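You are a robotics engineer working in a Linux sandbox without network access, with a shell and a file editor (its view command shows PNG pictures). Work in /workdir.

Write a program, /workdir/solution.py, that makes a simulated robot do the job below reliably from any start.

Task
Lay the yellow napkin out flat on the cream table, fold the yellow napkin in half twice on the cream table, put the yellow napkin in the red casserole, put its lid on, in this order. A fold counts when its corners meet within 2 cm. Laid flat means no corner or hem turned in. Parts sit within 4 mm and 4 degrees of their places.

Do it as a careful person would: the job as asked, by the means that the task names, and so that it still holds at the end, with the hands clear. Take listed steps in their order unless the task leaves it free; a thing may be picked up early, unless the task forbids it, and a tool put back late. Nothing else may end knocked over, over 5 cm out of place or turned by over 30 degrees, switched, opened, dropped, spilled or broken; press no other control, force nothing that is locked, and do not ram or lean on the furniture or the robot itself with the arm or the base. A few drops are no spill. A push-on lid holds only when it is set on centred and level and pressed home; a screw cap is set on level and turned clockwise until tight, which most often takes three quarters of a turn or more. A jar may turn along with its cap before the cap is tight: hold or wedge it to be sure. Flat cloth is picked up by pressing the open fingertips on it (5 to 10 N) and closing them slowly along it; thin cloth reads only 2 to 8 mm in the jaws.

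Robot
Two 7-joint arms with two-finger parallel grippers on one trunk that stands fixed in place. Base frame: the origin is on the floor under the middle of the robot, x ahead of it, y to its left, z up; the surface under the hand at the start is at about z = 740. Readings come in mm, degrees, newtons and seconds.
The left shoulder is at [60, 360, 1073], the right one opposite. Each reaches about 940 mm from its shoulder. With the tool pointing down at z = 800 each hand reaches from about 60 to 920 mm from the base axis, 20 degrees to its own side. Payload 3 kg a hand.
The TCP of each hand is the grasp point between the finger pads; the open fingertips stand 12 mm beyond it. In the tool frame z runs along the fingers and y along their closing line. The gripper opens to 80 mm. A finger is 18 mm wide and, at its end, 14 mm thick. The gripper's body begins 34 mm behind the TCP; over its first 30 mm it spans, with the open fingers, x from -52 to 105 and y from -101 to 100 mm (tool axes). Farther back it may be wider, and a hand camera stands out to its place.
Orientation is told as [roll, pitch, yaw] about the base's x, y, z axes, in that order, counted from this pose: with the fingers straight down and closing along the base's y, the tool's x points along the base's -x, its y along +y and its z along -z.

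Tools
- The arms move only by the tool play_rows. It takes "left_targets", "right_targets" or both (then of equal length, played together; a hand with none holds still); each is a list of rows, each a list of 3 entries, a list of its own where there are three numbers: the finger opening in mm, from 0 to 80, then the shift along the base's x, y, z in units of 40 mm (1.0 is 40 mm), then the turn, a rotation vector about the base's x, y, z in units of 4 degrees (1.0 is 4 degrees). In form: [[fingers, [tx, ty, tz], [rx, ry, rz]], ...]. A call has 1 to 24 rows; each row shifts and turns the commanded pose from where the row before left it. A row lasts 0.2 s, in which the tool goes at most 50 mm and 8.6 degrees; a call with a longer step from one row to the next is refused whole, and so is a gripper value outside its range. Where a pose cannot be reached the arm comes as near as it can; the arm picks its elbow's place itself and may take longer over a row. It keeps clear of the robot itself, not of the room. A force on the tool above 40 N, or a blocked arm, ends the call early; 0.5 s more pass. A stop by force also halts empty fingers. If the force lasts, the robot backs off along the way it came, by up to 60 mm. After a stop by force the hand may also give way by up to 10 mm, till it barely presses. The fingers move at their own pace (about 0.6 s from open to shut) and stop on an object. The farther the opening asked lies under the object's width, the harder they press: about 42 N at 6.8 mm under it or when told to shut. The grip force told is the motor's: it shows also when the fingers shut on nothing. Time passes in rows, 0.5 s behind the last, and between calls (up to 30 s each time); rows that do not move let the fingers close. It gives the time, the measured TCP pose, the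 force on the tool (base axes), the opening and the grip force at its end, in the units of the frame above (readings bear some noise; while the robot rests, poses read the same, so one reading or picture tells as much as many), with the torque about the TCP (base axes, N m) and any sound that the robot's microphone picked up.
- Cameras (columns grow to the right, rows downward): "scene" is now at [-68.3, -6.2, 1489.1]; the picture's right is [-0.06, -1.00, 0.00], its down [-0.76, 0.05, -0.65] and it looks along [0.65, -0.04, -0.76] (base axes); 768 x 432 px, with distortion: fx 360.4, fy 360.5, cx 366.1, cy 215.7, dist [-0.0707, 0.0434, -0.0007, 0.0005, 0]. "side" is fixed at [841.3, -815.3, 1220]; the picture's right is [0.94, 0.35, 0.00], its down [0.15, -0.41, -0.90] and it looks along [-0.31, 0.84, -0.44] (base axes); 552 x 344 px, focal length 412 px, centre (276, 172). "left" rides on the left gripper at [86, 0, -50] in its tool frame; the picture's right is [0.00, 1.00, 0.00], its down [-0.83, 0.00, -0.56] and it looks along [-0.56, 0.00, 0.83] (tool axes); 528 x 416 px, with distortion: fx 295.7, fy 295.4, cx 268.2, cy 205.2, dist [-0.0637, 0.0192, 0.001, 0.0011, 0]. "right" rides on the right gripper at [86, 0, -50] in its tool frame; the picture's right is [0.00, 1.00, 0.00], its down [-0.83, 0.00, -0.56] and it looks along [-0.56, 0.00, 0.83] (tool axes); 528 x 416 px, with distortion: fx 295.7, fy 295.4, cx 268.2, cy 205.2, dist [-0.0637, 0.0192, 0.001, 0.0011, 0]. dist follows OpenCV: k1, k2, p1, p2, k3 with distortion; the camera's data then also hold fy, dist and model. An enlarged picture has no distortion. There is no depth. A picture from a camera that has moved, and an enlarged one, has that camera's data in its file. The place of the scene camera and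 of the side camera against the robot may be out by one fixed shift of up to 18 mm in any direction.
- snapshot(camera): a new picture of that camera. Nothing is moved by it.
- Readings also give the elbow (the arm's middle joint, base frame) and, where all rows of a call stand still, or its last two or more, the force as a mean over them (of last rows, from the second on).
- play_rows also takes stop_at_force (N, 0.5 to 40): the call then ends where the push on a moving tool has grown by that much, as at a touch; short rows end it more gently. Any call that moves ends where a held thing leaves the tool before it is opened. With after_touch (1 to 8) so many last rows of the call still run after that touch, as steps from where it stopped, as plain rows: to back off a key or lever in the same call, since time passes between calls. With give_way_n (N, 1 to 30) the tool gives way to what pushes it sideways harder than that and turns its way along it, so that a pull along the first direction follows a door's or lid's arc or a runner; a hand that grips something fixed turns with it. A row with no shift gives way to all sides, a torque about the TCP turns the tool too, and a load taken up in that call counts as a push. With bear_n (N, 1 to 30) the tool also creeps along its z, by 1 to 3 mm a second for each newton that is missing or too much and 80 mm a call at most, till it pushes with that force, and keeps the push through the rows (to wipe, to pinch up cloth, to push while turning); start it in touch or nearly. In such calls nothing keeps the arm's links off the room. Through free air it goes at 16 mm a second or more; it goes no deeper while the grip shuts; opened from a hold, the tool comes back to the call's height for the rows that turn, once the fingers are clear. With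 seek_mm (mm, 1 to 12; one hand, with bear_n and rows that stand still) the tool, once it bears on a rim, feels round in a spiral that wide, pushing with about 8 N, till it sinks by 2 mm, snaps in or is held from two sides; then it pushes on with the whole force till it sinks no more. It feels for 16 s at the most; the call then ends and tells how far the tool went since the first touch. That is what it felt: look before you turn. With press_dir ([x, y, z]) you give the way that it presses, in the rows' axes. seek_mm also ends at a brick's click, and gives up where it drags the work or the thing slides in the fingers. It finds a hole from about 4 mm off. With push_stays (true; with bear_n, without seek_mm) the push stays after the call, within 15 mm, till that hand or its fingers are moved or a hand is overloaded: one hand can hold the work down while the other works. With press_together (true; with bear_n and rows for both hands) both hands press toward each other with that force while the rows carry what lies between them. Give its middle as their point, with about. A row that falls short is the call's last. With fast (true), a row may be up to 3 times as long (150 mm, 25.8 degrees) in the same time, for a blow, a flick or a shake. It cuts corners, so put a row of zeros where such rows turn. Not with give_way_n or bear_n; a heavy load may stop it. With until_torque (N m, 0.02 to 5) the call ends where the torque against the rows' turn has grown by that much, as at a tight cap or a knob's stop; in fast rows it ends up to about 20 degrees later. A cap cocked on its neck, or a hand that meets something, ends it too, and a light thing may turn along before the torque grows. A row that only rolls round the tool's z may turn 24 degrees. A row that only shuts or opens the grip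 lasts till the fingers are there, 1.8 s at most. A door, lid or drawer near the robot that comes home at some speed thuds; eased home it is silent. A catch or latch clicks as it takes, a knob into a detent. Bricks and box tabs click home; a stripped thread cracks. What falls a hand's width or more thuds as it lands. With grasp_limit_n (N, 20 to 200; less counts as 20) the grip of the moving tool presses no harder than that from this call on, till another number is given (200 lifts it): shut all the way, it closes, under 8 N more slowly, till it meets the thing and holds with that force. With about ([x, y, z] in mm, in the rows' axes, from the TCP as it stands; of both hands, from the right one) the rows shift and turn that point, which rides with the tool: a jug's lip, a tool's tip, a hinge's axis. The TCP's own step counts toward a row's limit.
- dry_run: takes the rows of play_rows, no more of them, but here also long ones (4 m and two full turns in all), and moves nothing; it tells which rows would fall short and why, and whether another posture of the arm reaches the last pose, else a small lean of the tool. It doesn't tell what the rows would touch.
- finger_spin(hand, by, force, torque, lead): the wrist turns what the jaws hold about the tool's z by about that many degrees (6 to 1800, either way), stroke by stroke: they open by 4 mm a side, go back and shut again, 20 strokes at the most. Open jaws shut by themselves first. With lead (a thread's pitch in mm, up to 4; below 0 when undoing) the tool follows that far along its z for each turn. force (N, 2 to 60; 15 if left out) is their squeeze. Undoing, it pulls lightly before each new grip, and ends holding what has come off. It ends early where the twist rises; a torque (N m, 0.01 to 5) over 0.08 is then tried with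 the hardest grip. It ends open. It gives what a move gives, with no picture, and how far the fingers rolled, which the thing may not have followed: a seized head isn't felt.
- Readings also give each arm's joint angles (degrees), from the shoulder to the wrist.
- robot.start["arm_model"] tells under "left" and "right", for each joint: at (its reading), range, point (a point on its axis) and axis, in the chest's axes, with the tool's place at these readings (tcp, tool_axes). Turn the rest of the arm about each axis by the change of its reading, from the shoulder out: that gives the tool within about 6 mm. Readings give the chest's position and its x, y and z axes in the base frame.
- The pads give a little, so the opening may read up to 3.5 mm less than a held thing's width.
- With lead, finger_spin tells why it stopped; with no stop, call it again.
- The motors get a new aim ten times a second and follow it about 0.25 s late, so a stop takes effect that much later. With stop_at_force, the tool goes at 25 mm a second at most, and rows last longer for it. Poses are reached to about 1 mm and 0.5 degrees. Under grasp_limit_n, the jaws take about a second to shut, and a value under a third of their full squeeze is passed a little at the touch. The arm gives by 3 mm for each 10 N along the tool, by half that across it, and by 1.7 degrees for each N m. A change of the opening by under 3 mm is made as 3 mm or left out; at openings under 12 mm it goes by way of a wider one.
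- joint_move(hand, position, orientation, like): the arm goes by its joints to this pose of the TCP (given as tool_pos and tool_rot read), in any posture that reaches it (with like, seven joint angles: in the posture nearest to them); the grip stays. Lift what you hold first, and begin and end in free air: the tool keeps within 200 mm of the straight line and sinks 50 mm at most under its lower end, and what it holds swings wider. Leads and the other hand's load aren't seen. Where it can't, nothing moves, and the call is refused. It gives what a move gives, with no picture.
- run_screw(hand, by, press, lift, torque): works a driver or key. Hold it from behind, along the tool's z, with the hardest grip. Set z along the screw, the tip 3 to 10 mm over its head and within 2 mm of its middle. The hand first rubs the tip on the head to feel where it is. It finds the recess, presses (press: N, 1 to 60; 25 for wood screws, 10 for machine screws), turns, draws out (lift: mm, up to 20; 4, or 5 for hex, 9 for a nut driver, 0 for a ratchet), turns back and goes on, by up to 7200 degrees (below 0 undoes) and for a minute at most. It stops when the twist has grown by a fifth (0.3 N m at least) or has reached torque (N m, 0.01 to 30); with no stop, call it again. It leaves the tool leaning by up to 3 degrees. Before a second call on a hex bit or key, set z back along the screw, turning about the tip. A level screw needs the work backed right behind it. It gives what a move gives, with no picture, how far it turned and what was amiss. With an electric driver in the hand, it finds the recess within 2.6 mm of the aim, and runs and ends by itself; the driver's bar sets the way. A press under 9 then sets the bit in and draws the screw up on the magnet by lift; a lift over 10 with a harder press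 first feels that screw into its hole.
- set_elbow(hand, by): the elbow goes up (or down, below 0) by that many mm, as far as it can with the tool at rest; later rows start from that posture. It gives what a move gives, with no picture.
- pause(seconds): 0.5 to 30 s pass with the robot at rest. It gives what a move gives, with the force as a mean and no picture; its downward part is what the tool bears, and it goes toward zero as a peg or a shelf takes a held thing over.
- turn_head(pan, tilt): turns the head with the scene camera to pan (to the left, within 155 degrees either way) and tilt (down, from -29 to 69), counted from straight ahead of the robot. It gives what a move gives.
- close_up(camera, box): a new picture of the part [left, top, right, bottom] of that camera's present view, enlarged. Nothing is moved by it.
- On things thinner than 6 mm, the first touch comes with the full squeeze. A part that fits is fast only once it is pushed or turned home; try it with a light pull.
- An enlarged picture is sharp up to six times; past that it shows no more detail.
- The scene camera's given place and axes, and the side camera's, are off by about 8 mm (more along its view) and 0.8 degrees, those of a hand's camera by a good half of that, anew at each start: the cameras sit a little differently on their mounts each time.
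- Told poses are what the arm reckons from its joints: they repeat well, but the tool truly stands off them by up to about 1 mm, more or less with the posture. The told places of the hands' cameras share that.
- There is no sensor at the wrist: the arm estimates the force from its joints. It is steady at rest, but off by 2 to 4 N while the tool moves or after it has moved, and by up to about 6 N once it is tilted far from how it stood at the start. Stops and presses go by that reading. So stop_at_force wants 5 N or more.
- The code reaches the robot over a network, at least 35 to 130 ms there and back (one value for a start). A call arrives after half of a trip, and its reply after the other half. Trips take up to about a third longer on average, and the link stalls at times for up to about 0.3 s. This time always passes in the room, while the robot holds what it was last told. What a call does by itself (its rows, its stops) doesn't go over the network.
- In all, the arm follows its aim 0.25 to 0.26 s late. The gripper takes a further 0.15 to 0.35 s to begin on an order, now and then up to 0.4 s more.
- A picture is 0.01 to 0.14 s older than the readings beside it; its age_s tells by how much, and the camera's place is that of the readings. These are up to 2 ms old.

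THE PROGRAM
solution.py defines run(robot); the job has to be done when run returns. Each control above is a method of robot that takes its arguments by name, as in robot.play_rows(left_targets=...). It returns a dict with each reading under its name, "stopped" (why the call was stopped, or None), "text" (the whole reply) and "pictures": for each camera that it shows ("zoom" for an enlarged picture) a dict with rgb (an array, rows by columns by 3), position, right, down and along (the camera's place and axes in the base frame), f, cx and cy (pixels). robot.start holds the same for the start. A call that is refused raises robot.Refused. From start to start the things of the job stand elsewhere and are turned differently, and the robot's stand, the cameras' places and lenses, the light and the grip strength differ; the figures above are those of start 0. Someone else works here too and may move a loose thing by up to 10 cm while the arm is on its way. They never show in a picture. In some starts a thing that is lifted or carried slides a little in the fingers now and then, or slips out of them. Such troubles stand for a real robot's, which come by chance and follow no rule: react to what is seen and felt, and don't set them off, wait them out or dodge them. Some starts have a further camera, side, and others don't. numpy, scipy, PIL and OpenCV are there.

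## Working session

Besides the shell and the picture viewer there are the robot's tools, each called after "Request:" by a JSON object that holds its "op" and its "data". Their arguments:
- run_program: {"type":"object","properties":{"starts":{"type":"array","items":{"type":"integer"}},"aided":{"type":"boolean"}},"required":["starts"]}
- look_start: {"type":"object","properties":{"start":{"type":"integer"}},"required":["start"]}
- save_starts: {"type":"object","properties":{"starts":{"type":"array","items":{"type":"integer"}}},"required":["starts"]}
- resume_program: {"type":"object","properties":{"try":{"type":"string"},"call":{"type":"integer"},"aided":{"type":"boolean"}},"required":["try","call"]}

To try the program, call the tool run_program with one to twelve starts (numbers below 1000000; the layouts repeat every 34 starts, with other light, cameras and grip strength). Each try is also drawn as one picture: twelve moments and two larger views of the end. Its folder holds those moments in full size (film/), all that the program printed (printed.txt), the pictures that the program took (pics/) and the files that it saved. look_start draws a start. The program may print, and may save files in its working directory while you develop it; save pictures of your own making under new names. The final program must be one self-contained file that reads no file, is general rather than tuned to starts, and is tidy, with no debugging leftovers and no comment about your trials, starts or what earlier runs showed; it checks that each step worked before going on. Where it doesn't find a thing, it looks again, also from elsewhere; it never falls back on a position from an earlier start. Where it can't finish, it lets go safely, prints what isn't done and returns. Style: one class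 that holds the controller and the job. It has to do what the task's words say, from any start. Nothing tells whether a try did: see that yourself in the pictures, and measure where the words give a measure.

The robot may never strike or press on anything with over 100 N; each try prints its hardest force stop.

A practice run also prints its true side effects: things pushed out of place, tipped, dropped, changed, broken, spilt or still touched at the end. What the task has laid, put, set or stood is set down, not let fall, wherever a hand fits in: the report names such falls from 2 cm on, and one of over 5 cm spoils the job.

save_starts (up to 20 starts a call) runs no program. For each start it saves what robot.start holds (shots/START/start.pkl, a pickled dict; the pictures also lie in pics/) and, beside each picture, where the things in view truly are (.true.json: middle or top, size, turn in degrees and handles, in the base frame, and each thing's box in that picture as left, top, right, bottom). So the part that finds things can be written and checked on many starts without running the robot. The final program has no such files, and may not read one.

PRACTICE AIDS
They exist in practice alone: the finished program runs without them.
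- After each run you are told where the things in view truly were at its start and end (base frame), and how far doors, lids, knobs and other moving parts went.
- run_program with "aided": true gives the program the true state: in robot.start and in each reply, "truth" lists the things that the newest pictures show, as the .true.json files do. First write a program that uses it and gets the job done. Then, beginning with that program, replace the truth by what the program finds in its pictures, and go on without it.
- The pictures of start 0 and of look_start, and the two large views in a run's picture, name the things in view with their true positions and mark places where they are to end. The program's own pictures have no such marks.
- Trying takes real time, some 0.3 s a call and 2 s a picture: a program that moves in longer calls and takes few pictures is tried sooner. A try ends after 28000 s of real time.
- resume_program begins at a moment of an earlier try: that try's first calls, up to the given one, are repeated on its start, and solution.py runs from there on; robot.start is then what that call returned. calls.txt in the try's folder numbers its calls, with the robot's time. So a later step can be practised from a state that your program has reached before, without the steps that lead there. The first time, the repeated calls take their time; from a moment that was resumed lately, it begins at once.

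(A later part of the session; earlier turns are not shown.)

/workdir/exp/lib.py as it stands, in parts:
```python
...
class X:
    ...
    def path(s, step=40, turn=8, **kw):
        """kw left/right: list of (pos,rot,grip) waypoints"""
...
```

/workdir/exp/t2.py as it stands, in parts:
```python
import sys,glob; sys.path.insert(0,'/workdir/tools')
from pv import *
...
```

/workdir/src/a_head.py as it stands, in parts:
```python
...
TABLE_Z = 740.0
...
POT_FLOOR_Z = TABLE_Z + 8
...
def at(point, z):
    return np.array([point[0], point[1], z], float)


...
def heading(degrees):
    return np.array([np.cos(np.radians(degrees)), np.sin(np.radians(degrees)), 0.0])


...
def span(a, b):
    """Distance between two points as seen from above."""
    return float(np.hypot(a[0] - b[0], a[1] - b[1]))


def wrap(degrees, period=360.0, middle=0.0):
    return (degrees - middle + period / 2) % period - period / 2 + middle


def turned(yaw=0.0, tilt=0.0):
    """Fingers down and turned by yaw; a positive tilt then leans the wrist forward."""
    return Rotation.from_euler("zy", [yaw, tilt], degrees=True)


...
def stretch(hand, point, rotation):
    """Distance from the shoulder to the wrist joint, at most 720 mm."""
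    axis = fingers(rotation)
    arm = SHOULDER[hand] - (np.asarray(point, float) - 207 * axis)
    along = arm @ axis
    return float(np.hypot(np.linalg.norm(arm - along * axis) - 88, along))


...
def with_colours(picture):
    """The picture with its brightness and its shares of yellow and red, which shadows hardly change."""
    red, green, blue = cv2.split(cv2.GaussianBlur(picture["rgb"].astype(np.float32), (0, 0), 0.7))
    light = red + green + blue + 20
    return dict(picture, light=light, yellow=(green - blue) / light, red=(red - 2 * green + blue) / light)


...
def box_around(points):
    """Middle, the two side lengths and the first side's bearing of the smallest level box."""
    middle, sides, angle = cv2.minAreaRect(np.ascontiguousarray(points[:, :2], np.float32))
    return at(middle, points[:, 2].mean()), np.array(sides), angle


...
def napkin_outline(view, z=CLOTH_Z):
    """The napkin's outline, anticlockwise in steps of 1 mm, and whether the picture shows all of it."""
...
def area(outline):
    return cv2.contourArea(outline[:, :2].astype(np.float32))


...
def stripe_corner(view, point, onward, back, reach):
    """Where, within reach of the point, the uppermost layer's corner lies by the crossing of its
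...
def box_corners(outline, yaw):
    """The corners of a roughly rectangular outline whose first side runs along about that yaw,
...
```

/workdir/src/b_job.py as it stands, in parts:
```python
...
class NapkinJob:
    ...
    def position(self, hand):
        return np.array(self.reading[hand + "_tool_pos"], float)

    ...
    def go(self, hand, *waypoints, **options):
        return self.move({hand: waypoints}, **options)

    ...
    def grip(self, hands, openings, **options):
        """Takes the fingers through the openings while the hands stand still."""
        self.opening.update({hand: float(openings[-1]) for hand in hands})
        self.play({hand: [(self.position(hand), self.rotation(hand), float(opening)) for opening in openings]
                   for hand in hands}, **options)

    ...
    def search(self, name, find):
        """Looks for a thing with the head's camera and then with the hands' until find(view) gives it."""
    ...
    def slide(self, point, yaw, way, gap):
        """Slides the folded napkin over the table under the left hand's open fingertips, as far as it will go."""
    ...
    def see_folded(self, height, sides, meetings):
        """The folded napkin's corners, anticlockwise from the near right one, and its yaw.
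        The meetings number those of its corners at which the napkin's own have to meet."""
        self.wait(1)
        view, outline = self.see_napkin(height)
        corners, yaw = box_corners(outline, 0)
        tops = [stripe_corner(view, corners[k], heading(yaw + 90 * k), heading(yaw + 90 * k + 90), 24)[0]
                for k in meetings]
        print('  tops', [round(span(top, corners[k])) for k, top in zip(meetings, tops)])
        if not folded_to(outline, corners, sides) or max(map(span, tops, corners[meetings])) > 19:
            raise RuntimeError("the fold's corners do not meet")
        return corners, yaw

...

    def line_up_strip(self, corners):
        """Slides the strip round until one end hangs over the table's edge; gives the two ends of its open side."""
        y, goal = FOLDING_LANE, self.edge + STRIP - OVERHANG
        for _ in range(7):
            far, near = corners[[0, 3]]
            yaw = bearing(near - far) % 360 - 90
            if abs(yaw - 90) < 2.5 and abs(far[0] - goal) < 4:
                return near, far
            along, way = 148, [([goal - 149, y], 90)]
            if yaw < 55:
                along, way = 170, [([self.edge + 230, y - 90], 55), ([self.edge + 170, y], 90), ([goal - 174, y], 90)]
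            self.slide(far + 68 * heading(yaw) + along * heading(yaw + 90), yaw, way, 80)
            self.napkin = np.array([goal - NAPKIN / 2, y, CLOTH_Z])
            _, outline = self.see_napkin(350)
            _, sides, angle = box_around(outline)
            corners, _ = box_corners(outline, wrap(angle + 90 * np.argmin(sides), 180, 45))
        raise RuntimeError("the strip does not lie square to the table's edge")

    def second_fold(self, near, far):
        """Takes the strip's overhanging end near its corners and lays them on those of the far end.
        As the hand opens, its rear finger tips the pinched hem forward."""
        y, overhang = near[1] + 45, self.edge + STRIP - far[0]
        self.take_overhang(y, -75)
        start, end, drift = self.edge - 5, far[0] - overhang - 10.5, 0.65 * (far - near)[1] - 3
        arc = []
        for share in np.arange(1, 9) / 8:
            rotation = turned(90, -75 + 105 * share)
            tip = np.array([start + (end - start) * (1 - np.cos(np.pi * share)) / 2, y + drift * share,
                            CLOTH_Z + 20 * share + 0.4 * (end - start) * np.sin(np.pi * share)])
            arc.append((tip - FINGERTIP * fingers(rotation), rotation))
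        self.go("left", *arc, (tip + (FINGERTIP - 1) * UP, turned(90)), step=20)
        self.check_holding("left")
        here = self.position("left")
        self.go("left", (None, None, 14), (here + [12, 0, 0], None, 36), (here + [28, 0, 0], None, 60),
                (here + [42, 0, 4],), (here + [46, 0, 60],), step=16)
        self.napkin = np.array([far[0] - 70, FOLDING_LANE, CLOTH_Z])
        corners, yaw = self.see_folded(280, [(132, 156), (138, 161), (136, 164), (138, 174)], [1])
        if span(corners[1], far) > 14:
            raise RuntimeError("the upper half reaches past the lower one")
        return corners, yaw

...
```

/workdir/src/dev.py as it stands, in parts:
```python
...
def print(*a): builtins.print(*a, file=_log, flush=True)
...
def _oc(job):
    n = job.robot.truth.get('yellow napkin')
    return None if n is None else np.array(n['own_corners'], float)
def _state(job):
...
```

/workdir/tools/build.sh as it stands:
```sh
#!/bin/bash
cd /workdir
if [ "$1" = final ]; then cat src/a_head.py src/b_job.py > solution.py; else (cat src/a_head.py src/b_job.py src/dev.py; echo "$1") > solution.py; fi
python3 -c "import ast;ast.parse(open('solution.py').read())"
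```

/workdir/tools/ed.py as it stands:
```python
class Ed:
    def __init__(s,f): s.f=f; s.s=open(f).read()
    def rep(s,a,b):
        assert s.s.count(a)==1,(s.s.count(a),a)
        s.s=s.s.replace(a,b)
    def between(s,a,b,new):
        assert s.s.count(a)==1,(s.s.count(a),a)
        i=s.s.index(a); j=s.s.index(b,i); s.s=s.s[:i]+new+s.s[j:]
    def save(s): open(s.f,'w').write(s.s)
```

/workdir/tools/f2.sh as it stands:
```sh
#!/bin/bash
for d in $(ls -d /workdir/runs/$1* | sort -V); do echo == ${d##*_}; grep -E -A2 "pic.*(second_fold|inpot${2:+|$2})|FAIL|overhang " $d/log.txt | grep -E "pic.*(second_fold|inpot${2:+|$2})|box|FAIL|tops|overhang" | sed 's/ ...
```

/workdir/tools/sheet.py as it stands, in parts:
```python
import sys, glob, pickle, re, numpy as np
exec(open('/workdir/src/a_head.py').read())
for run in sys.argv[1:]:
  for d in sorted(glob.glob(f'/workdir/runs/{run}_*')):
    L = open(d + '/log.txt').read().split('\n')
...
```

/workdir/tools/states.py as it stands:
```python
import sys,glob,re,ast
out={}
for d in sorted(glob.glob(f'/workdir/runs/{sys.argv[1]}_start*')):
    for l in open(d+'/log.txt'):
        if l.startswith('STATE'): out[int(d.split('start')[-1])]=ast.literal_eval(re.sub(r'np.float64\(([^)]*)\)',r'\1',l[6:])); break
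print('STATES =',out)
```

View /workdir/view/m0.png

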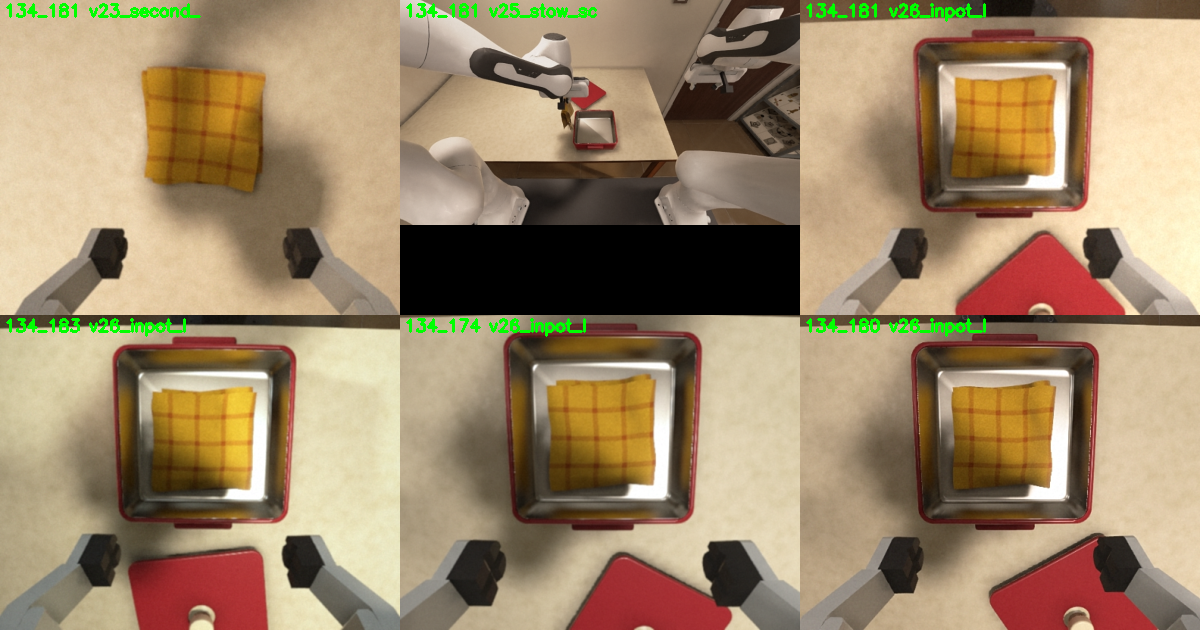

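```bash
cd /workdir; ls exp | tr '\n' ' '; for r in 127 128 129 130 131 132; do d=$(ls -d runs/${r}_* | head -1); echo; echo "== $r $(ls -d runs/${r}_* | wc -l)"; awk '/^def DEV\(job\): job.run/{f=1;next} f' $d/solution.py | grep -v '^STATES' | cut -c1-200 | head -40; done | head -120
```

```text
a_head_084.py a_head_093.py b_job_073.py b_job_084.py b_job_093.py b_job_100.py b_job_117.py cmp_real.py e1.py e10.py e11.py e12.py e13.py e14.py e15.py e16.py e17.py e18.py e19.py e2.py e20.py e21.py e22.py e23.py e24.py e25.py e26.py e27.py e28.py e29.py e3.py e30.py e31.py e32.py e33.py e34.py e35.py e36.py e37.py e4.py e5.py e6.py e7.py e8.py e9.py f2.py f3.py f4.py f5.py f6.py fall.py final_096.py lib.py paths.py rimscores.pkl states100.py states103.py states126.py states97.py stow_e.py t2.py topc.py 
== 127 1
def DEV(s):
    restore(s, STATES[start_no()])
    s.napkin = np.array([s.edge + 60, FOLDING_LANE, CLOTH_Z])
    corners, yaw = box_corners(s.see_napkin(300)[1], 0)
    go = s.go
    def each(hand, *ws, **k):
        if len(ws) > 7: r = go(hand, *ws, **k); peek(s, 'grip'); return r
        for w in ws:
            r = go(hand, w, **k); peek(s, 'go')
        return r
    s.go = each
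    s.stow(corners[[0, 3]].mean(axis=0))

== 128 1
def pk(job, tag, lay=None):
    job.robot.snapshot(camera='scene'); n = job.robot.truth['yellow napkin']; oc = _oc(job)
    print('  peek', job.robot.n, tag, 'all', int(np.linalg.norm(oc[:, None] - oc[None], axis=2).max()), 'L', job.position('left').round(), round(job.gap('left'), 1), 'top', n['top_z'], 'oc0', oc[0].as
def side_pic(s, tag):
    o = s.robot.snapshot(camera='scene')['pictures']['scene']
    v = remounted(o, np.zeros(6)); p = project(v, s.position('left') - [0, 0, 60])
    z = s.robot.close_up(camera='scene', box=[int(p[0] - 60), int(p[1] - 55), int(p[0] + 60), int(p[1] + 55)])['pictures']['zoom']
    cv2.imwrite(f'z_{tag}.png', z['rgb'][..., ::-1])
def to_edge(s, turn, reach, over):
    """turn the napkin by `turn`; its middle goes `reach - over` from the edge"""
    corners, yaw = box_corners(s.see_napkin(300)[1], 0)
    mid = corners.mean(axis=0); goal = s.edge - over + reach
    s.slide(mid, yaw - turn / 2, [([s.edge + 140, FOLDING_LANE], yaw - turn / 2), ([s.edge + 140, FOLDING_LANE], turn / 2), ([goal, FOLDING_LANE], turn / 2)], 70)
    s.napkin = np.array([goal, FOLDING_LANE, CLOTH_Z])
    _, outline = s.see_napkin(300)
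    corners, yaw = box_corners(outline, turn)
    print('  overhang', s.edge - outline[:, 0].min(), yaw); pk(s, 'edge')
    return corners, yaw, outline
def lay(s, yaw, way, release, offset=0, fine=True):
    here = s.position("left")
    s.go("left", (here + [30, 0, 60], turned(90, -55)), ([s.edge + 110, here[1], 920], turned(90, -15)), ([470, 500, 1030], turned(45)), step=25)
    def over(a, z): return at(s.pot + a * heading(s.pot_yaw + yaw + 90) + offset * heading(s.pot_yaw + yaw), z), turned(s.pot_yaw + yaw)
    s.go("left", over(way[0][0], 1030), step=25); s.wait(1); pk(s, 'hang'); side_pic(s, 'hang')
    if fine:
        for k, w in enumerate(way): s.go("left", over(*w), step=12); pk(s, 'lay')
    else: s.go("left", *[over(*w) for w in way], step=12); pk(s, 'lay')
    s.go("left", *[over(a, z) + (g,) for a, z, g in release], step=12)
    view, _ = s.sight_rim("left", np.zeros(3), 270, 0); pk(s, 'pot')
    cv2.imwrite('z_pot.png', view['rgb'][..., ::-1])
def diag(s, x0, over=45, way=((-100, 960), (-105, 925), (-70, 905), (-20, 860), (20, 815), (48, 783)), release=((48, 783, 14), (58, 783, 34), (76, 783, 34), (80, 850, 34)), **k):
    restore(s, STATES[start_no()])
    s.napkin = np.array([s.edge + x0, FOLDING_LANE, CLOTH_Z])
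    corners, yaw, outline = to_edge(s, -135, 105, over)
    s.take_overhang(corners[1][1]); pk(s, 'grip')
    lay(s, 45, way, release, **k)
def DEV(s): diag(s, 60)

== 129 1
def pk(job, tag, lay=None):
    job.robot.snapshot(camera='scene'); n = job.robot.truth['yellow napkin']; oc = _oc(job)
    print('  peek', job.robot.n, tag, 'all', int(np.linalg.norm(oc[:, None] - oc[None], axis=2).max()), 'L', job.position('left').round(), round(job.gap('left'), 1), 'top', n['top_z'], 'oc0', oc[0].as
def side_pic(s, tag):
    o = s.robot.snapshot(camera='scene')['pictures']['scene']
    v = remounted(o, np.zeros(6)); p = project(v, s.position('left') - [0, 0, 60])
    z = s.robot.close_up(camera='scene', box=[int(p[0] - 60), int(p[1] - 55), int(p[0] + 60), int(p[1] + 55)])['pictures']['zoom']
    cv2.imwrite(f'z_{tag}.png', z['rgb'][..., ::-1])
def to_edge(s, turn, reach, over):
    """turn the napkin by `turn`; its middle goes `reach - over` from the edge"""
    corners, yaw = box_corners(s.see_napkin(300)[1], 0)
    mid = corners.mean(axis=0); goal = s.edge - over + reach
    s.slide(mid, yaw - turn / 2, [([s.edge + 140, FOLDING_LANE], yaw - turn / 2), ([s.edge + 140, FOLDING_LANE], turn / 2), ([goal, FOLDING_LANE], turn / 2)], 70)
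    s.napkin = np.array([goal, FOLDING_LANE, CLOTH_Z])
    _, outline = s.see_napkin(300)
    corners, yaw = box_corners(outline, turn)
    print('  overhang', s.edge - outline[:, 0].min(), yaw); pk(s, 'edge')
    return corners, yaw, outline
def lay(s, yaw, way, release, offset=0, fine=True):
    here = s.position("left")
    s.go("left", (here + [30, 0, 60], turned(90, max(-55, -np.degrees(np.arccos(-fingers(s.rotation('left'))[2]))))), ([s.edge + 110, here[1], 920], turned(90, -15)), ([470, 500, 1030], turned(45)), s
    def over(a, z): return at(s.pot + a * heading(s.pot_yaw + yaw + 90) + offset * heading(s.pot_yaw + yaw), z), turned(s.pot_yaw + yaw)
    s.go("left", over(way[0][0], 1030), step=25); s.wait(1); pk(s, 'hang')
    if fine:
        for k, w in enumerate(way): s.go("left", over(*w), step=12); pk(s, 'lay')
    else: s.go("left", *[over(*w) for w in way], step=12); pk(s, 'lay')
    s.go("left", *[over(a, z) + (g,) for a, z, g in release], step=12)
    view, _ = s.sight_rim("left", np.zeros(3), 270, 0); pk(s, 'pot')
    cv2.imwrite('z_pot.png', view['rgb'][..., ::-1])
def diag(s, x0, over=45, way=((-100, 960), (-105, 925), (-70, 905), (-20, 860), (20, 815), (48, 783)), release=((48, 783, 14), (58, 783, 34), (76, 783, 34), (80, 850, 34)), **k):
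    restore(s, STATES[start_no()])
    s.napkin = np.array([s.edge + x0, FOLDING_LANE, CLOTH_Z])
    corners, yaw, outline = to_edge(s, -135, 105, over)
    s.take_overhang(corners[1][1]); pk(s, 'grip')
    lay(s, 45, way, release, **k)
def take(s, y, tilt, x=-9, z=2):
    def tip(x, z, opening=80, tilt=-75):
        rotation = turned(90, tilt); axis = fingers(rotation)
        return np.array([s.edge + x, y, TABLE_Z + z]) - FINGERTIP * axis + np.cross(axis, heading(90)) * opening / 2, rotation, opening
    s.go("left", ([s.edge + 90, y, 900], turned(90), 80), tip(-45, 40), tip(-60, -50), tip(-9, -50), step=30)

== 130 1
def pk(job, tag, lay=None):
    job.robot.snapshot(camera='scene'); n = job.robot.truth['yellow napkin']; oc = _oc(job)
    print('  peek', job.robot.n, tag, 'all', int(np.linalg.norm(oc[:, None] - oc[None], axis=2).max()), 'L', job.position('left').round(), round(job.gap('left'), 1), 'top', n['top_z'], 'oc0', oc[0].as
def side_pic(s, tag):
    o = s.robot.snapshot(camera='scene')['pictures']['scene']
    v = remounted(o, np.zeros(6)); p = project(v, s.position('left') - [0, 0, 60])
    z = s.robot.close_up(camera='scene', box=[int(p[0] - 60), int(p[1] - 55), int(p[0] + 60), int(p[1] + 55)])['pictures']['zoom']
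    cv2.imwrite(f'z_{tag}.png', z['rgb'][..., ::-1])
def to_edge(s, turn, reach, over):
    """turn the napkin by `turn`; its middle goes `reach - over` from the edge"""
    corners, yaw = box_corners(s.see_napkin(300)[1], 0)
    mid = corners.mean(axis=0); goal = s.edge - over + reach
    s.slide(mid, yaw - turn / 2, [([s.edge + 140, FOLDING_LANE], yaw - turn / 2), ([s.edge + 140, FOLDING_LANE], turn / 2), ([goal, FOLDING_LANE], turn / 2)], 70)
    s.napkin = np.array([goal, FOLDING_LANE, CLOTH_Z])
    _, outline = s.see_napkin(300)
    corners, yaw = box_corners(outline, turn)
    print('  overhang', s.edge - outline[:, 0].min(), yaw); pk(s, 'edge')
    return corners, yaw, outline
def lay(s, yaw, way, release, offset=0, fine=True):
    here = s.position("left")
    s.go("left", (here + [30, 0, 60], turned(90, max(-55, -np.degrees(np.arccos(-fingers(s.rotation('left'))[2]))))), ([s.edge + 110, here[1], 920], turned(90, -15)), ([470, 500, 1030], turned(45)), s
    def over(a, z): return at(s.pot + a * heading(s.pot_yaw + yaw + 90) + offset * heading(s.pot_yaw + yaw), z), turned(s.pot_yaw + yaw)
    s.go("left", over(way[0][0], 1030), step=25); s.wait(1); pk(s, 'hang')
    if fine:
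```

```bash
cd /workdir; cat > tools/topchk.py <<'E'
import sys,glob,pickle,re; sys.path.insert(0,'/workdir/tools')
exec(open('/workdir/src/a_head.py').read())
np.set_printoptions(precision=1,suppress=True,linewidth=200)
def load(f):
    p,t=pickle.load(open(f,'rb')); return with_colours(p),{x['name']:x for x in t}
for run in sys.argv[1:]:
  for d in sorted(glob.glob(f'runs/{run}_*')):
    fs=sorted(glob.glob(d+'/v*.pkl'),key=lambda f:int(re.search(r'/v(\d+)',f)[1]))
    for i,f in enumerate(fs):
        if 'second_fold' in f and 'line_up_strip' in fs[i-1]:
            v,t=load(fs[i-1]); o,_=napkin_outline(v); _,sides,ang=box_around(o); c,y=box_corners(o,wrap(ang+90*np.argmin(sides),180,45)); far=c[0]
            s1=stripe_corner(v,far,heading(y),heading(y+90),24)[0]
            oc0=np.array(t['yellow napkin']['own_corners'])
            v,t=load(f); o,_=napkin_outline(v); c,y=box_corners(o,0); top,m=stripe_corner(v,c[1],heading(y+90),heading(y+180),24)
            oc=np.array(t['yellow napkin']['own_corners']); D=np.linalg.norm(oc[:,None]-oc[None],axis=2)
            fa=np.argsort(-oc0[:,0])[:2]; ne=np.argsort(oc0[:,0])[:2]; fa=fa[np.argsort(oc[fa,2],kind='stable')]; ne=ne[np.argsort(-oc0[ne,2],kind='stable')]
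            q=oc[[*fa,*ne]]
            print(d[5:],f'true {D.max():4.1f} box {span(top,c[1]):4.1f} far {span(top,far):4.1f} s1 {span(top,s1):4.1f} m {m:.2f} | top err',(top-q[3])[:2],'far err',(far-q[0])[:2],'s1 err',(s1-q[1])[:2],'c1-c0',(q[1]-q[0])[:2],'z',q[3,2])
        if 'inpot' in f:
            v,t=load(f); o,_=napkin_outline(v,POT_FLOOR_Z+4); c,y=box_corners(o,0); top,m=stripe_corner(v,c[0],heading(y),heading(y+90),24)
            oc=np.array(t['yellow napkin']['own_corners']); D=np.linalg.norm(oc[:,None]-oc[None],axis=2)
            print('     POT',f'true {D.max():4.1f}',np.linalg.norm(c-np.roll(c,-1,0),axis=1), f'area {area(o)/1000:.1f} top {span(top,c[0]):.1f}', oc[:,2])
E
python3 tools/topchk.py 133 134
```

```text
133_start156 true  8.8 box 10.0 far  9.2 s1  8.1 m 0.87 | top err [3.1 8.5] far err [ 2.6 -1. ] s1 err [-5.4 -1.2] c1-c0 [-5.  2.] z 743.0
     POT true 16.9 [155.7 148.9 139.8 147.3] area 21.3 top 14.0 [749. 749. 750. 752.]
133_start161 true 17.3 box 15.6 far 10.7 s1  2.8 m 0.89 | top err [3.9 7.9] far err [-1.7 -0.3] s1 err [-4.8 -1.8] c1-c0 [-7.  1.] z 744.0
     POT true 14.2 [157.1 148.6 140.5 152.1] area 21.1 top 12.2 [749. 749. 750. 752.]
133_start163 true 11.0 box 11.7 far  9.8 s1  6.4 m 0.90 | top err [3.8 9.2] far err [2.4 0.2] s1 err [-3.6 -0.7] c1-c0 [-4.  1.] z 744.0
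     POT true 15.7 [157.6 152.3 150.3 147.1] area 21.8 top 12.0 [749. 749. 750. 752.]
133_start168 true 10.8 box 10.8 far  8.4 s1  7.9 m 0.88 | top err [4.7 8.5] far err [1.6 2.6] s1 err [-2.4 -2.4] c1-c0 [-8.  4.] z 745.0
     POT true 12.8 [156.5 148.5 150.3 144.1] area 21.0 top 11.0 [749. 749. 750. 753.]
133_start169 true  8.6 box  8.9 far  9.2 s1  7.8 m 0.89 | top err [2.7 6.9] far err [ 2.2 -2.5] s1 err [-2.8 -2.6] c1-c0 [-7.  1.] z 745.0
     POT true 15.0 [154.1 145.5 146.8 146.2] area 20.6 top 8.0 [749. 749. 749. 752.]
133_start170 true 10.9 box 13.0 far  9.5 s1  6.4 m 0.87 | top err [4.7 8.4] far err [ 1.5 -1.3] s1 err [-5.5 -2.3] c1-c0 [-3.  2.] z 744.0
     POT true 12.8 [155.7 153.1 151.1 148.4] area 21.9 top 9.0 [749. 749. 750. 752.]
133_start171 true 11.8 box 11.4 far  7.7 s1  2.3 m 0.87 | top err [4.4 7.7] far err [ 1.7 -0.8] s1 err [-4.3 -0.8] c1-c0 [-3.  1.] z 743.0
     POT true 11.2 [152.2 151.5 149.4 149.2] area 21.5 top 6.1 [749. 749. 750. 751.]
133_start172 true  9.7 box  9.8 far  9.7 s1  8.4 m 0.88 | top err [4.2 9.1] far err [ 1.7 -0.1] s1 err [-4.3 -1.3] c1-c0 [-6.  2.] z 744.0
     POT true 17.1 [157.  151.1 149.6 150. ] area 21.6 top 13.0 [749. 749. 750. 752.]
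133_start173 true 13.3 box 14.2 far  9.2 s1  5.2 m 0.86 | top err [3.3 7.7] far err [-0.2 -0.8] s1 err [-3.2 -1.9] c1-c0 [-3.  0.] z 744.0
     POT true 15.3 [155.6 151.1 148.8 150.2] area 21.7 top 10.2 [749. 749. 750. 751.]
133_start174 true 17.0 box 14.9 far 12.6 s1  4.8 m 0.91 | top err [0.6 5.1] far err [-0.3  1.5] s1 err [-7.3 -6.7] c1-c0 [-8.  8.] z 752.0
     POT true 12.8 [155.  148.3 148.5 149.8] area 21.8 top 9.1 [749. 754. 753. 749.]
133_start175 true 10.5 box 11.7 far 12.4 s1  8.4 m 0.88 | top err [ 4.1 10.3] far err [2.4 0.4] s1 err [-2.6  1.3] c1-c0 [-5.  1.] z 744.0
     POT true 26.9 [170.9 152.3 146.4 144.8] area 22.5 top 23.3 [749. 750. 751. 752.]
133_start175 true 12.2 box 10.6 far 10.4 s1 11.8 m 0.89 | top err [1.6 6.9] far err [1.6 2.1] s1 err [-9.5 -2.5] c1-c0 [-3.  3.] z 746.0
     POT true 22.0 [155.3 151.3 147.8 150.7] area 22.1 top 10.0 [749. 751. 750. 749.]
133_start176 true 12.4 box 13.5 far 10.8 s1  3.6 m 0.89 | top err [2.9 9.5] far err [ 1.7 -0.2] s1 err [-4.3  1. ] c1-c0 [-3.  0.] z 744.0
     POT true 12.8 [154.9 154.2 153.  150.3] area 21.9 top 13.6 [749. 749. 750. 751.]
134_start174 true 10.0 box 11.4 far  9.9 s1  6.4 m 0.90 | top err [2.9 8.1] far err [ 2.2 -1.2] s1 err [-4.8 -0.2] c1-c0 [-6.  0.] z 743.0
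     POT true 17.8 [155.9 153.9 149.  149.8] area 21.8 top 12.0 [749. 749. 750. 751.]
134_start177 true 14.2 box  8.9 far  7.3 s1  6.0 m 0.88 | top err [ 3.8 10.5] far err [2.1 1.3] s1 err [-0.9 -1.8] c1-c0 [-10.   5.] z 744.0
     POT true 12.9 [149.1 146.4 150.3 145. ] area 21.1 top 7.0 [749. 749. 750. 752.]
134_start178 true 18.5 box 15.6 far  9.8 s1  4.4 m 0.88 | top err [4.2 9.9] far err [ 1.7 -2.2] s1 err [-3.3 -4.9] c1-c0 [-9.  5.] z 744.0
     POT true 12.6 [151.9 152.6 153.  147.1] area 21.4 top 6.1 [749. 749. 750. 750.]
134_start179 true 14.2 box 14.1 far 10.0 s1  3.5 m 0.89 | top err [5.2 9.3] far err [ 2.9 -0. ] s1 err [-4.1 -1.9] c1-c0 [-6.  3.] z 744.0
     POT true 12.1 [153.5 152.4 149.2 146.8] area 21.5 top 8.0 [749. 749. 750. 751.]
134_start180 true 15.3 box 14.1 far  9.3 s1  2.9 m 0.88 | top err [3.9 8.7] far err [ 1.  -1.3] s1 err [-6.  -1.3] c1-c0 [-5.  2.] z 746.0
     POT true 12.2 [152.9 148.1 150.8 149.9] area 21.1 top 8.2 [749. 749. 750. 754.]
134_start181 true 13.7 box  9.9 far  3.4 s1  8.9 m 0.87 | top err [3.6 8.5] far err [ 4.1 -0.1] s1 err [-4.9 -1.2] c1-c0 [-2.  1.] z 747.0
     POT true 22.0 [151.8 162.2 149.9 148.9] area 21.9 top 8.2 [749. 748. 749. 765.]
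134_start182 true 12.7 box  9.4 far  7.4 s1  4.0 m 0.91 | top err [4.  7.9] far err [ 2.3 -1.7] s1 err [-3.7 -1.6] c1-c0 [-5.  0.] z 745.0
     POT true 15.7 [152.2 151.5 148.4 149.8] area 21.5 top 10.2 [749. 749. 749. 753.]
134_start183 true 12.4 box  7.3 far  5.8 s1  6.8 m 0.87 | top err [5.5 8.8] far err [2.7 2.3] s1 err [-1.3  0.2] c1-c0 [-7.  3.] z 744.0
     POT true 19.1 [155.9 152.8 151.5 153.5] area 22.0 top 13.0 [749. 749. 749. 754.]
134_start185 true 11.8 box 11.4 far  9.4 s1  2.8 m 0.89 | top err [3.3 9. ] far err [3.5 0.4] s1 err [-4.4 -1.5] c1-c0 [-4.  3.] z 744.0
     POT true 11.2 [151.7 149.4 151.5 143.8] area 21.1 top 7.1 [749. 749. 750. 750.]
134_start186 true 19.5 box 16.4 far 14.8 s1  3.9 m 0.87 | top err [3.8 6.7] far err [ 2.6 -3.9] s1 err [-6.4 -2. ] c1-c0 [-2. -2.] z 746.0
     POT true 17.5 [146.7 149.5 148.9 151.2] area 21.5 top 7.2 [749. 749. 749. 752.]
134_start187 true 12.2 box 12.8 far  9.0 s1  5.6 m 0.87 | top err [3.9 9.6] far err [1.3 1.2] s1 err [-6.7 -1.8] c1-c0 [-2.  1.] z 743.0
     POT true 14.2 [154.7 150.2 147.  149.3] area 21.2 top 13.3 [749. 749. 750. 750.]
```

```bash
cd /workdir; python3 tools/tab4.py 133 | grep -v FAIL | grep f1; grep -h "tops" runs/13[34]_*/log.txt | grep , | tr -d '\n'
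```

```text
   f1 7 th +0.2 f2 9 [[-5,2],[-7,5],[-7,-3]] tops [10] gap 3.2 POT 17 [[8,8],[11,12],[14,9]]
   f1 7 th -2.4 f2 17 [[-7,1],[-6,1],[-16,-6]] tops [16] gap 4.8 POT 14 [[5,5],[10,10],[6,3]]
   f1 7 th +0.2 f2 11 [[-4,1],[-3,6],[-9,-3]] tops [12] gap 3.8 POT 16 [[5,7],[10,12],[9,4]]
   f1 10 th +0.6 f2 11 [[-8,4],[-4,7],[-10,-1]] tops [11] gap 4.0 POT 13 [[1,6],[8,10],[8,6]]
   f1 8 th +0.4 f2 9 [[-7,1],[-5,3],[-7,-3]] tops [9] gap 5.9 POT 15 [[6,7],[12,9],[14,3]]
   f1 7 th +0.2 f2 11 [[-3,2],[-6,5],[-10,-3]] tops [13] gap 3.9 POT 13 [[7,6],[8,10],[9,2]]
   f1 7 th -0.2 f2 12 [[-3,1],[-8,2],[-10,-6]] tops [11] gap 3.7 POT 11 [[10,5],[8,7],[10,-1]]
   f1 8 th +0.8 f2 10 [[-6,2],[-6,6],[-9,-2]] tops [10] gap 3.4 POT 17 [[11,6],[11,13],[12,8]]
   f1 8 th +0.0 f2 13 [[-3,0],[-9,2],[-12,-5]] tops [14] gap 3.2 POT 15 [[5,6],[8,13],[6,3]]
   f1 38
   f1 14 th +0.0 f2 17 [[-8,8],[-6,7],[-13,0]] tops [15] gap 3.3 POT 13 [[5,9],[7,10],[9,5]]
   f1 8 th +0.2 f2 10 [[-5,1],[-5,9],[-9,0]] tops [12] gap 3.2 POT 27 [[6,12],[12,24],[12,16]]
   f1 9 th -0.8 f2 12 [[-3,3],[-11,5],[-7,3]] tops [11] gap 3.4 POT 22 [[9,10],[7,11],[19,11]]
   f1 6 th -1.0 f2 12 [[-3,0],[-3,2],[-11,-5]] tops [13] gap 3.4 POT 13 [[9,7],[10,8],[12,4]]
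  tops [12, 2]  tops [10, 2]  tops [10, 4]  tops [12, 3]  tops [11, 3]  tops [9, 3]  tops [8, 3]  tops [12, 4]  tops [7, 2]  tops [14, 13]  tops [15, 4]  tops [10, 2]  tops [14, 4]  tops [9, 1]  tops [12, 2]  tops [13, 1]  tops [13, 4]  tops [13, 3]  tops [12, 3]  tops [10, 3]  tops [10, 2]  tops [11, 2]  tops [11, 3]  tops [10, 4]  tops [9, 5]
```

```bash
cd /workdir; python3 - <<'E'
import sys; sys.path.insert(0,'tools')
from ed import Ed
e=Ed('src/b_job.py')
e.rep("0.65 * (far - near)[1] - 3","0.65 * (far - near)[1] - 1.5")
e.rep("corners[meetings])) > 19:","corners[meetings])) > 17:")
e.save()
E
python3 tools/states.py 134 > exp/states134.py; sed -n 98,108p runs/134_start179/calls.txt; tools/build.sh "$(cat exp/states134.py)
def DEV(s):
    restore(s, STATES[start_no()])
    print(s.reading['text'])
    s.wait(0.5); print(s.reading['text'])
    try: s.grip(['left'], [80]*3, bear_n=7.5)
    except RuntimeError as e: print('ERR', e)
    print(s.reading['text'])
"
```

```text
98 220.5 s play_rows
99 222.2 s pause
100 225.9 s play_rows
101 225.9 s snapshot
102 228.4 s play_rows
103 230.1 s play_rows
104 231.1 s play_rows
105 233.9 s play_rows
106 234.0 s snapshot
107 236.2 s play_rows
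108 236.3 s snapshot
```

Request:
{"op": "resume_program", "data": {"try": "134_start179", "call": 102, "aided": true}}

```text
start 179: the program ran to its end; ended at 231 s after 2 calls; force stops 0; side effects: none; picture: runs/135_start179/film.png
truly, at the start (base frame, mm): yellow napkin middle [649.0, -285.0, 746.0], its own corners [[574.0, -272.0, 741.0], [458.0, -346.0, 743.0], [669.0, -223.0, 750.0], [851.0, -260.0, 750.0]], 53% lying open; cream table top [647.0, 345.0, 740.0], turned -90.0 degrees; hot box top [415.0, -20.0, 748.0], turned -90.0 degrees; red casserole lid middle [769.0, 88.0, 763.0], turned 63.0 degrees; red casserole middle [415.0, -20.0, 775.0], turned -90.0 degrees
truly, at the end (base frame, mm): yellow napkin middle [430.0, 403.0, 741.0], its own corners [[360.0, 250.0, 741.0], [363.0, 257.0, 742.0], [365.0, 547.0, 742.0], [359.0, 548.0, 741.0]], 52% lying open; cream table top [647.0, 345.0, 740.0], turned -90.0 degrees; hot box top [415.0, -20.0, 748.0], turned -90.0 degrees; red casserole lid middle [769.0, 88.0, 763.0], turned 63.0 degrees; red casserole middle [415.0, -20.0, 775.0], turned -90.0 degrees
```

```bash
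cd /workdir; cat runs/135_start179/log.txt | cut -c1-400
```

```text
cwd /workdir/runs/135_start179
STATE {'mount': {'left': [-0.258, 0.85, -6.919, -0.466, 0.738, -0.125], 'right': [-2.243, -0.644, 0.834, 0.01, 0.17, 0.348], 'scene': [0.0, 0.0, 0.0, 0.0, 0.0, 0.0]}, 'pot': [415.11, -20.05, 810.0], 'pot_yaw': 0.02, 'edge': 254.0, 'line': 275.0, 'head_error': [-0.9, -8.1, 0.0]}
t: 228.4
left_tool_pos: [429.0, 416.9, 757.1]
left_tool_rot: [0.0, 0.1, -0.4]
left_force: [3.0, -1.1, -0.1]
left_moment: [0.06, 0.27, 0.02]
left_finger_gap: 80.0
left_grasp_force: 0.1
left_joint angles: [1.0, 19.9, -4.4, 156.7, 22.1, 3.9, -25.7]
left_elbow: [245.0, 362.9, 1342.0]
right_tool_pos: [429.9, -479.5, 1059.5]
right_tool_rot: [0.2, -0.1, 0.2]
right_force: [0.9, 1.0, 1.0]
right_moment: [-0.01, 0.16, 0.24]
right_finger_gap: 80.0
right_grasp_force: 0.1
right_joint angles: [-17.8, -27.3, -0.2, 148.0, 0.2, 59.3, -18.3]
right_elbow: [-8.1, -338.1, 1392.0]
left joints allow a turn about the tool's z of: [250.0, -180.0]
chest position: [-0.3, -0.2, 1072.9]
chest axes: [[1.0, 0.0, 0.0], [0.0, 1.0, 0.0001], [0.0, -0.0001, 1.0]]
head pan, tilt: [15.1, 50.0]
t: 229.5
left_tool_pos: [428.9, 416.9, 757.3]
left_tool_rot: [0.1, 0.1, -0.4]
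left_force: [2.7, -0.8, -0.2]
left_mean force: [2.68, -0.74, -0.19]
left_moment: [0.05, 0.24, 0.04]
left_finger_gap: 80.0
left_grasp_force: 0.0
left_joint angles: [1.0, 19.8, -4.5, 156.7, 22.1, 3.9, -25.7]
left_elbow: [245.0, 362.9, 1342.0]
right_tool_pos: [429.9, -479.4, 1059.6]
right_tool_rot: [0.2, -0.1, 0.2]
right_force: [1.0, 1.0, 0.7]
right_mean force: [0.87, 0.96, 0.8]
right_moment: [-0.01, 0.18, 0.24]
right_finger_gap: 80.0
right_grasp_force: 0.0
right_joint angles: [-17.8, -27.3, -0.2, 148.0, 0.2, 59.3, -18.3]
right_elbow: [-8.1, -338.1, 1392.0]
chest position: [-0.3, -0.1, 1072.9]
chest axes: [[1.0, 0.0, 0.0], [0.0, 1.0, 0.0], [0.0, 0.0, 1.0]]
head pan, tilt: [15.1, 50.0]
t: 230.7
left_tool_pos: [429.9, 416.9, 753.7]
left_tool_rot: [0.0, -0.2, -0.3]
left_force: [-7.1, -3.5, 33.1]
left_mean force: [1.15, -1.32, 6.07]
left_moment: [0.16, 0.34, -0.05]
left_finger_gap: 80.0
left_grasp_force: 0.0
left_joint angles: [-0.4, 20.7, -3.1, 156.4, 22.6, 2.9, -26.2]
left_elbow: [248.9, 366.0, 1339.0]
right_tool_pos: [429.7, -479.4, 1059.6]
right_tool_rot: [0.2, -0.1, 0.2]
right_force: [0.9, 1.0, 0.9]
right_mean force: [0.88, 0.93, 0.84]
right_moment: [-0.01, 0.15, 0.24]
right_finger_gap: 80.0
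right_grasp_force: 0.1
right_joint angles: [-17.8, -27.3, -0.1, 148.0, 0.2, 59.3, -18.3]
right_elbow: [-8.1, -338.1, 1392.0]
left joints allow a turn about the tool's z of: [250.0, -180.0]
chest position: [-0.5, -0.2, 1072.9]
chest axes: [[1.0, 0.0, 0.0002], [0.0, 1.0, 0.0001], [-0.0002, -0.0001, 1.0]]
head pan, tilt: [15.1, 50.0]
```

```bash
cd /workdir; tools/build.sh "$(cat exp/states134.py)
def DEV(s):
    restore(s, STATES[start_no()])
    p = s.position('left')
    for z in (18, 15, 14, 13.5, 13, 12.5):
        s.go('left', (at(p, TABLE_Z + 30), turned(0)), (at(p, TABLE_Z + z),))
        out = [z, s.position('left')[2], s.reading['left_force'][2]]
        for k in range(3):
            try: s.grip(['left'], [80]*3, bear_n=7.5)
            except RuntimeError as e: print('ERR', e)
            out += [(s.position('left')[2], s.reading['left_force'][2], s.reading.get('left_mean force', [0]*3)[2])]
        print(out)
"
```

```text
(no output)
```

Request:
{"op": "resume_program", "data": {"try": "134_start179", "call": 102, "aided": true}}

```text
start 179: the program ran to its end; ended at 238 s after 9 calls; force stops 3, the hardest at 40 N; side effects: chapati cloth is still touched; picture: runs/136_start179/film.png
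truly, at the start (base frame, mm): yellow napkin middle [649.0, -285.0, 746.0], its own corners [[574.0, -272.0, 741.0], [458.0, -346.0, 743.0], [669.0, -223.0, 750.0], [851.0, -260.0, 750.0]], 53% lying open; cream table top [647.0, 345.0, 740.0], turned -90.0 degrees; hot box top [415.0, -20.0, 748.0], turned -90.0 degrees; red casserole lid middle [769.0, 88.0, 763.0], turned 63.0 degrees; red casserole middle [415.0, -20.0, 775.0], turned -90.0 degrees
truly, at the end (base frame, mm): yellow napkin middle [430.0, 403.0, 741.0], its own corners [[360.0, 250.0, 741.0], [363.0, 257.0, 742.0], [365.0, 547.0, 742.0], [360.0, 548.0, 741.0]], 52% lying open; cream table top [647.0, 345.0, 740.0], turned -90.0 degrees; hot box top [415.0, -20.0, 748.0], turned -90.0 degrees; red casserole lid middle [769.0, 88.0, 763.0], turned 63.0 degrees; red casserole middle [415.0, -20.0, 775.0], turned -90.0 degrees
```

```bash
cd /workdir; d=$(ls -d runs/* | sort -V | tail -1); tail -n +3 $d/log.txt | sed 's/np.float64//g' | cut -c1-300
```

```text
STOP 3 232 stopped in row 3 (left hand): the force on the tool passed its limit at 40 N (the readings are from after the stop); the commanded pose is now the mea
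ERR stopped in row 3 (left hand): the force on the tool passed its limit at 40 N (the readings are from after the stop); the commanded pose is now the measured one
[18, (758.1), 0.7, ((753.9), 3.7, 4.79), ((754.1), 2.2, 11.45), ((753.9), 3.1, 6.42)]
STOP 7 236 stopped in row 1 (left hand): the force on the tool passed its limit at 40 N (the readings are from after the stop); the commanded pose is now the mea
ERR stopped in row 1 (left hand): the force on the tool passed its limit at 40 N (the readings are from after the stop); the commanded pose is now the measured one
[15, (753.7), 8.8, ((753.7), 19.1, 8.18), ((754.1), 1.8, 0), ((753.7), 5.0, 6.05)]
STOP 9 238 stopped in row 2 (left hand): the force on the tool passed its limit at 40 N (the readings are from after the stop); the commanded pose is now the mea
EXC ~~~~^^^^^^^^^^^^^^^^^^^^^^^^^^^^^^^^^^^^^^^^^^^^^^^^^^^^^^^^^^^^^^^^^
  File "solution.py", line 524, in go
    return self.move({hand: waypoints}, **options)
           ~~~~~~~~~^^^^^^^^^^^^^^^^^^^^^^^^^^^^^^
  File "solution.py", line 521, in move
    return self.play(poses, **options)
           ~~~~~~~~~^^^^^^^^^^^^^^^^^^
  File "solution.py", line 496, in play
    raise RuntimeError(stop or "a pose was out of reach")
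RuntimeError: stopped in row 2 (left hand): the force on the tool passed its limit at 40 N (the readings are from after the stop); the commanded pose is now the measured one
```

```bash
cd /workdir; tools/build.sh "$(cat exp/states134.py)
def DEV(s):
    restore(s, STATES[start_no()])
    p = s.position('left')
    for tilt in (18, 12, 6, 0):
      for z in (18, 15):
        try:
            s.go('left', (at(p, TABLE_Z + 40),), (None, turned(0, tilt)), (at(p, TABLE_Z + 30),), (at(p, TABLE_Z + z),))
            out = [tilt, z, round(stretch('left', s.position('left'), s.rotation('left'))), s.position('left')[2], s.reading['left_force'][2]]
            for k in range(4):
                try: s.grip(['left'], [80]*3, bear_n=7.5)
                except RuntimeError as e: out.append('ERR')
                out += [(s.position('left')[2], s.reading['left_force'][2], s.reading.get('left_mean force', [0]*3)[2])]
            print(out, s.reading['left_joint angles'])
        except RuntimeError as e: print('E', tilt, z)
    s.go('left', (at(p, TABLE_Z + 60),))
"
```

```text
(no output)
```

Request:
{"op": "resume_program", "data": {"try": "134_start179", "call": 102, "aided": true}}

```text
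start 179: the program ran to its end; ended at 266 s after 29 calls; force stops 3, the hardest at 40 N; side effects: none; picture: runs/137_start179/film.png
truly, at the start (base frame, mm): yellow napkin middle [649.0, -285.0, 746.0], its own corners [[574.0, -272.0, 741.0], [458.0, -346.0, 743.0], [669.0, -223.0, 750.0], [851.0, -260.0, 750.0]], 53% lying open; cream table top [647.0, 345.0, 740.0], turned -90.0 degrees; hot box top [415.0, -20.0, 748.0], turned -90.0 degrees; red casserole lid middle [769.0, 88.0, 763.0], turned 63.0 degrees; red casserole middle [415.0, -20.0, 775.0], turned -90.0 degrees
truly, at the end (base frame, mm): yellow napkin middle [430.0, 402.0, 741.0], its own corners [[360.0, 250.0, 741.0], [363.0, 257.0, 742.0], [366.0, 547.0, 742.0], [360.0, 547.0, 741.0]], 52% lying open; cream table top [647.0, 345.0, 740.0], turned -90.0 degrees; hot box top [415.0, -20.0, 748.0], turned -90.0 degrees; red casserole lid middle [769.0, 88.0, 763.0], turned 63.0 degrees; red casserole middle [415.0, -20.0, 775.0], turned -90.0 degrees
```

```bash
cd /workdir; d=$(ls -d runs/* | sort -V | tail -1); tail -n +3 $d/log.txt | sed 's/np.float64//g' | cut -c1-300; python3 - <<'E'
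import pickle
s=pickle.load(open(__import__('glob').glob('/workdir/shots/*/start.pkl')[0],'rb'))
for j in s['arm_model']['left']['joints'] if 'joints' in s['arm_model']['left'] else [s['arm_model']['left']]: print(j)
E
```

```text
[18, 18, 365, (757.7), 1.0, ((755.7), 7.3, 6.39), ((755.7), 7.1, 7.87), ((755.8), 5.6, 7.56), ((755.7), 9.0, 7.82)] [12.3, 22.3, -17.5, 146.8, 10.3, 30.0, -14.5]
STOP 6 237 stopped in row 4 (left hand): the force on the tool passed its limit at 40 N (the readings are from after the stop); the commanded pose is now the mea
E 18 15
[12, 18, 342, (757.1), 0.6, ((755.2), 3.4, 5.25), ((755.1), 9.0, 7.75), ((755.1), 8.3, 7.81), ((755.2), 7.7, 7.64)] [10.6, 21.0, -15.5, 150.7, 12.8, 21.3, -16.9]
STOP 12 244 stopped in row 4 (left hand): the force on the tool passed its limit at 40 N (the readings are from after the stop); the commanded pose is now the mea
E 12 15
[6, 18, 324, (757.2), 0.2, ((754.6), 12.4, 5.2), ((754.9), 3.2, 8.22), ((754.8), 6.3, 7.52), ((754.7), 12.2, 7.72)] [7.4, 20.4, -11.7, 153.8, 16.7, 12.8, -20.2]
STOP 18 252 stopped in row 4 (left hand): the force on the tool passed its limit at 40 N (the readings are from after the stop); the commanded pose is now the mea
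E 6 15
[0, 18, 305, (758.5), 0.7, ((753.8), 10.0, 3.78), ((754.0), 5.6, 8.53), ((753.8), 28.1, 6.78), ((753.8), 5.2, 7.63)] [0.6, 20.6, -3.9, 156.4, 22.6, 3.5, -25.6]
[0, 15, 307, (753.9), 3.8, ((753.8), 9.4, 6.13), ((754.1), 2.7, 8.16), ((754.1), 2.3, 7.19), ((754.2), 2.2, 8.39)] [0.4, 20.5, -3.8, 156.4, 22.8, 3.5, -26.0]
{'at': [11.86, 10.68, 6.79, 105.57, -1.44, 63.89, 19.13], 'range': [[-164.0, 164.0], [-99.0, 99.0], [-164.0, 164.0], [6.0, 174.0], [-164.0, 164.0], [-33.0, 179.0], [-209.0, 119.0]], 'point': [[60.0, 360.0, 0.0], [60.0, 360.0, 0.0], [117.3, 348.0, 310.5], [194.1, 321.9, 295.3], [554.7, 198.8, 200.0], [554.7, 198.8, 200.0], [637.7, 170.0, 92.9]], 'axis': [[0.0, 0.0, -1.0], [0.2056, 0.9786, 0.0], [-0.1814, 0.0381, -0.9827], [0.3178, 0.9479, -0.0219], [-0.8478, 0.2944, 0.4411], [0.3284, 0.9446, 0.0007], [0.0008, -0.001, 1.0]], 'slides': [False, False, False, False, False, False, False], 'tcp': [637.6, 170.1, -7.1], 'tool_axes': [[-1.0, 0.0007, 0.0008], [0.0007, 1.0, 0.001], [-0.0008, 0.001, -1.0]]}
```

```bash
cd /workdir; python3 - <<'E'
import sys; sys.path.insert(0,'tools')
from ed import Ed
e=Ed('src/b_job.py')
e.between("    def slide(self","    def take_overhang",'''    def slide(self, point, yaw, way, gap):
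        """Slides the folded napkin over the table under the left hand's open fingertips, as far as it will go.
        Close to the shoulder the wrist leans out, since a tightly folded arm presses unevenly."""
        lean = turned(0, 12 if stretch("left", at(point, TABLE_Z + 18), turned(yaw)) < 335 else 0)
        self.go("left", (at(point, TABLE_Z + 110), turned(yaw) * lean, gap), (at(point, TABLE_Z + 30),),
                (at(point, TABLE_Z + 19),))
        with suppress(RuntimeError):
            self.grip(["left"], [gap] * 3, bear_n=7.5)
            for place, yaw in way:
                self.go("left", (at(place, self.position("left")[2]), turned(yaw) * lean), step=20, turn=4, bear_n=7.5)
        self.go("left", (at(self.position("left"), TABLE_Z + 60),))

''')
e.save()
E
tools/build.sh "$(cat exp/states134.py)
def DEV(s):
    restore(s, STATES[start_no()])
    s.napkin = np.array([430., 400, CLOTH_Z])
    strip = s.see_folded(330, [(136, 158), (282, 318), (136, 158), (282, 308)], [0, 3])[0]
    s.stow(s.line_up_square(*s.second_fold(*s.line_up_strip(strip))))
"
```

```text
(no output)
```

Request:
{"op": "resume_program", "data": {"try": "134_start179", "call": 102, "aided": true}}

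```text
start 179: the program ran to its end; ended at 279 s after 21 calls; force stops 0; side effects: none; picture: runs/138_start179/film.png
truly, at the start (base frame, mm): yellow napkin middle [649.0, -285.0, 746.0], its own corners [[574.0, -272.0, 741.0], [458.0, -346.0, 743.0], [669.0, -223.0, 750.0], [851.0, -260.0, 750.0]], 53% lying open; cream table top [647.0, 345.0, 740.0], turned -90.0 degrees; hot box top [415.0, -20.0, 748.0], turned -90.0 degrees; red casserole lid middle [769.0, 88.0, 763.0], turned 63.0 degrees; red casserole middle [415.0, -20.0, 775.0], turned -90.0 degrees
truly, at the end (base frame, mm): yellow napkin middle [440.0, 682.0, 744.0], its own corners [[515.0, 613.0, 741.0], [508.0, 616.0, 742.0], [511.0, 618.0, 742.0], [497.0, 608.0, 744.0]], 28% lying open; cream table top [647.0, 345.0, 740.0], turned -90.0 degrees; hot box top [415.0, -20.0, 748.0], turned -90.0 degrees; red casserole lid middle [769.0, 88.0, 763.0], turned 63.0 degrees
```

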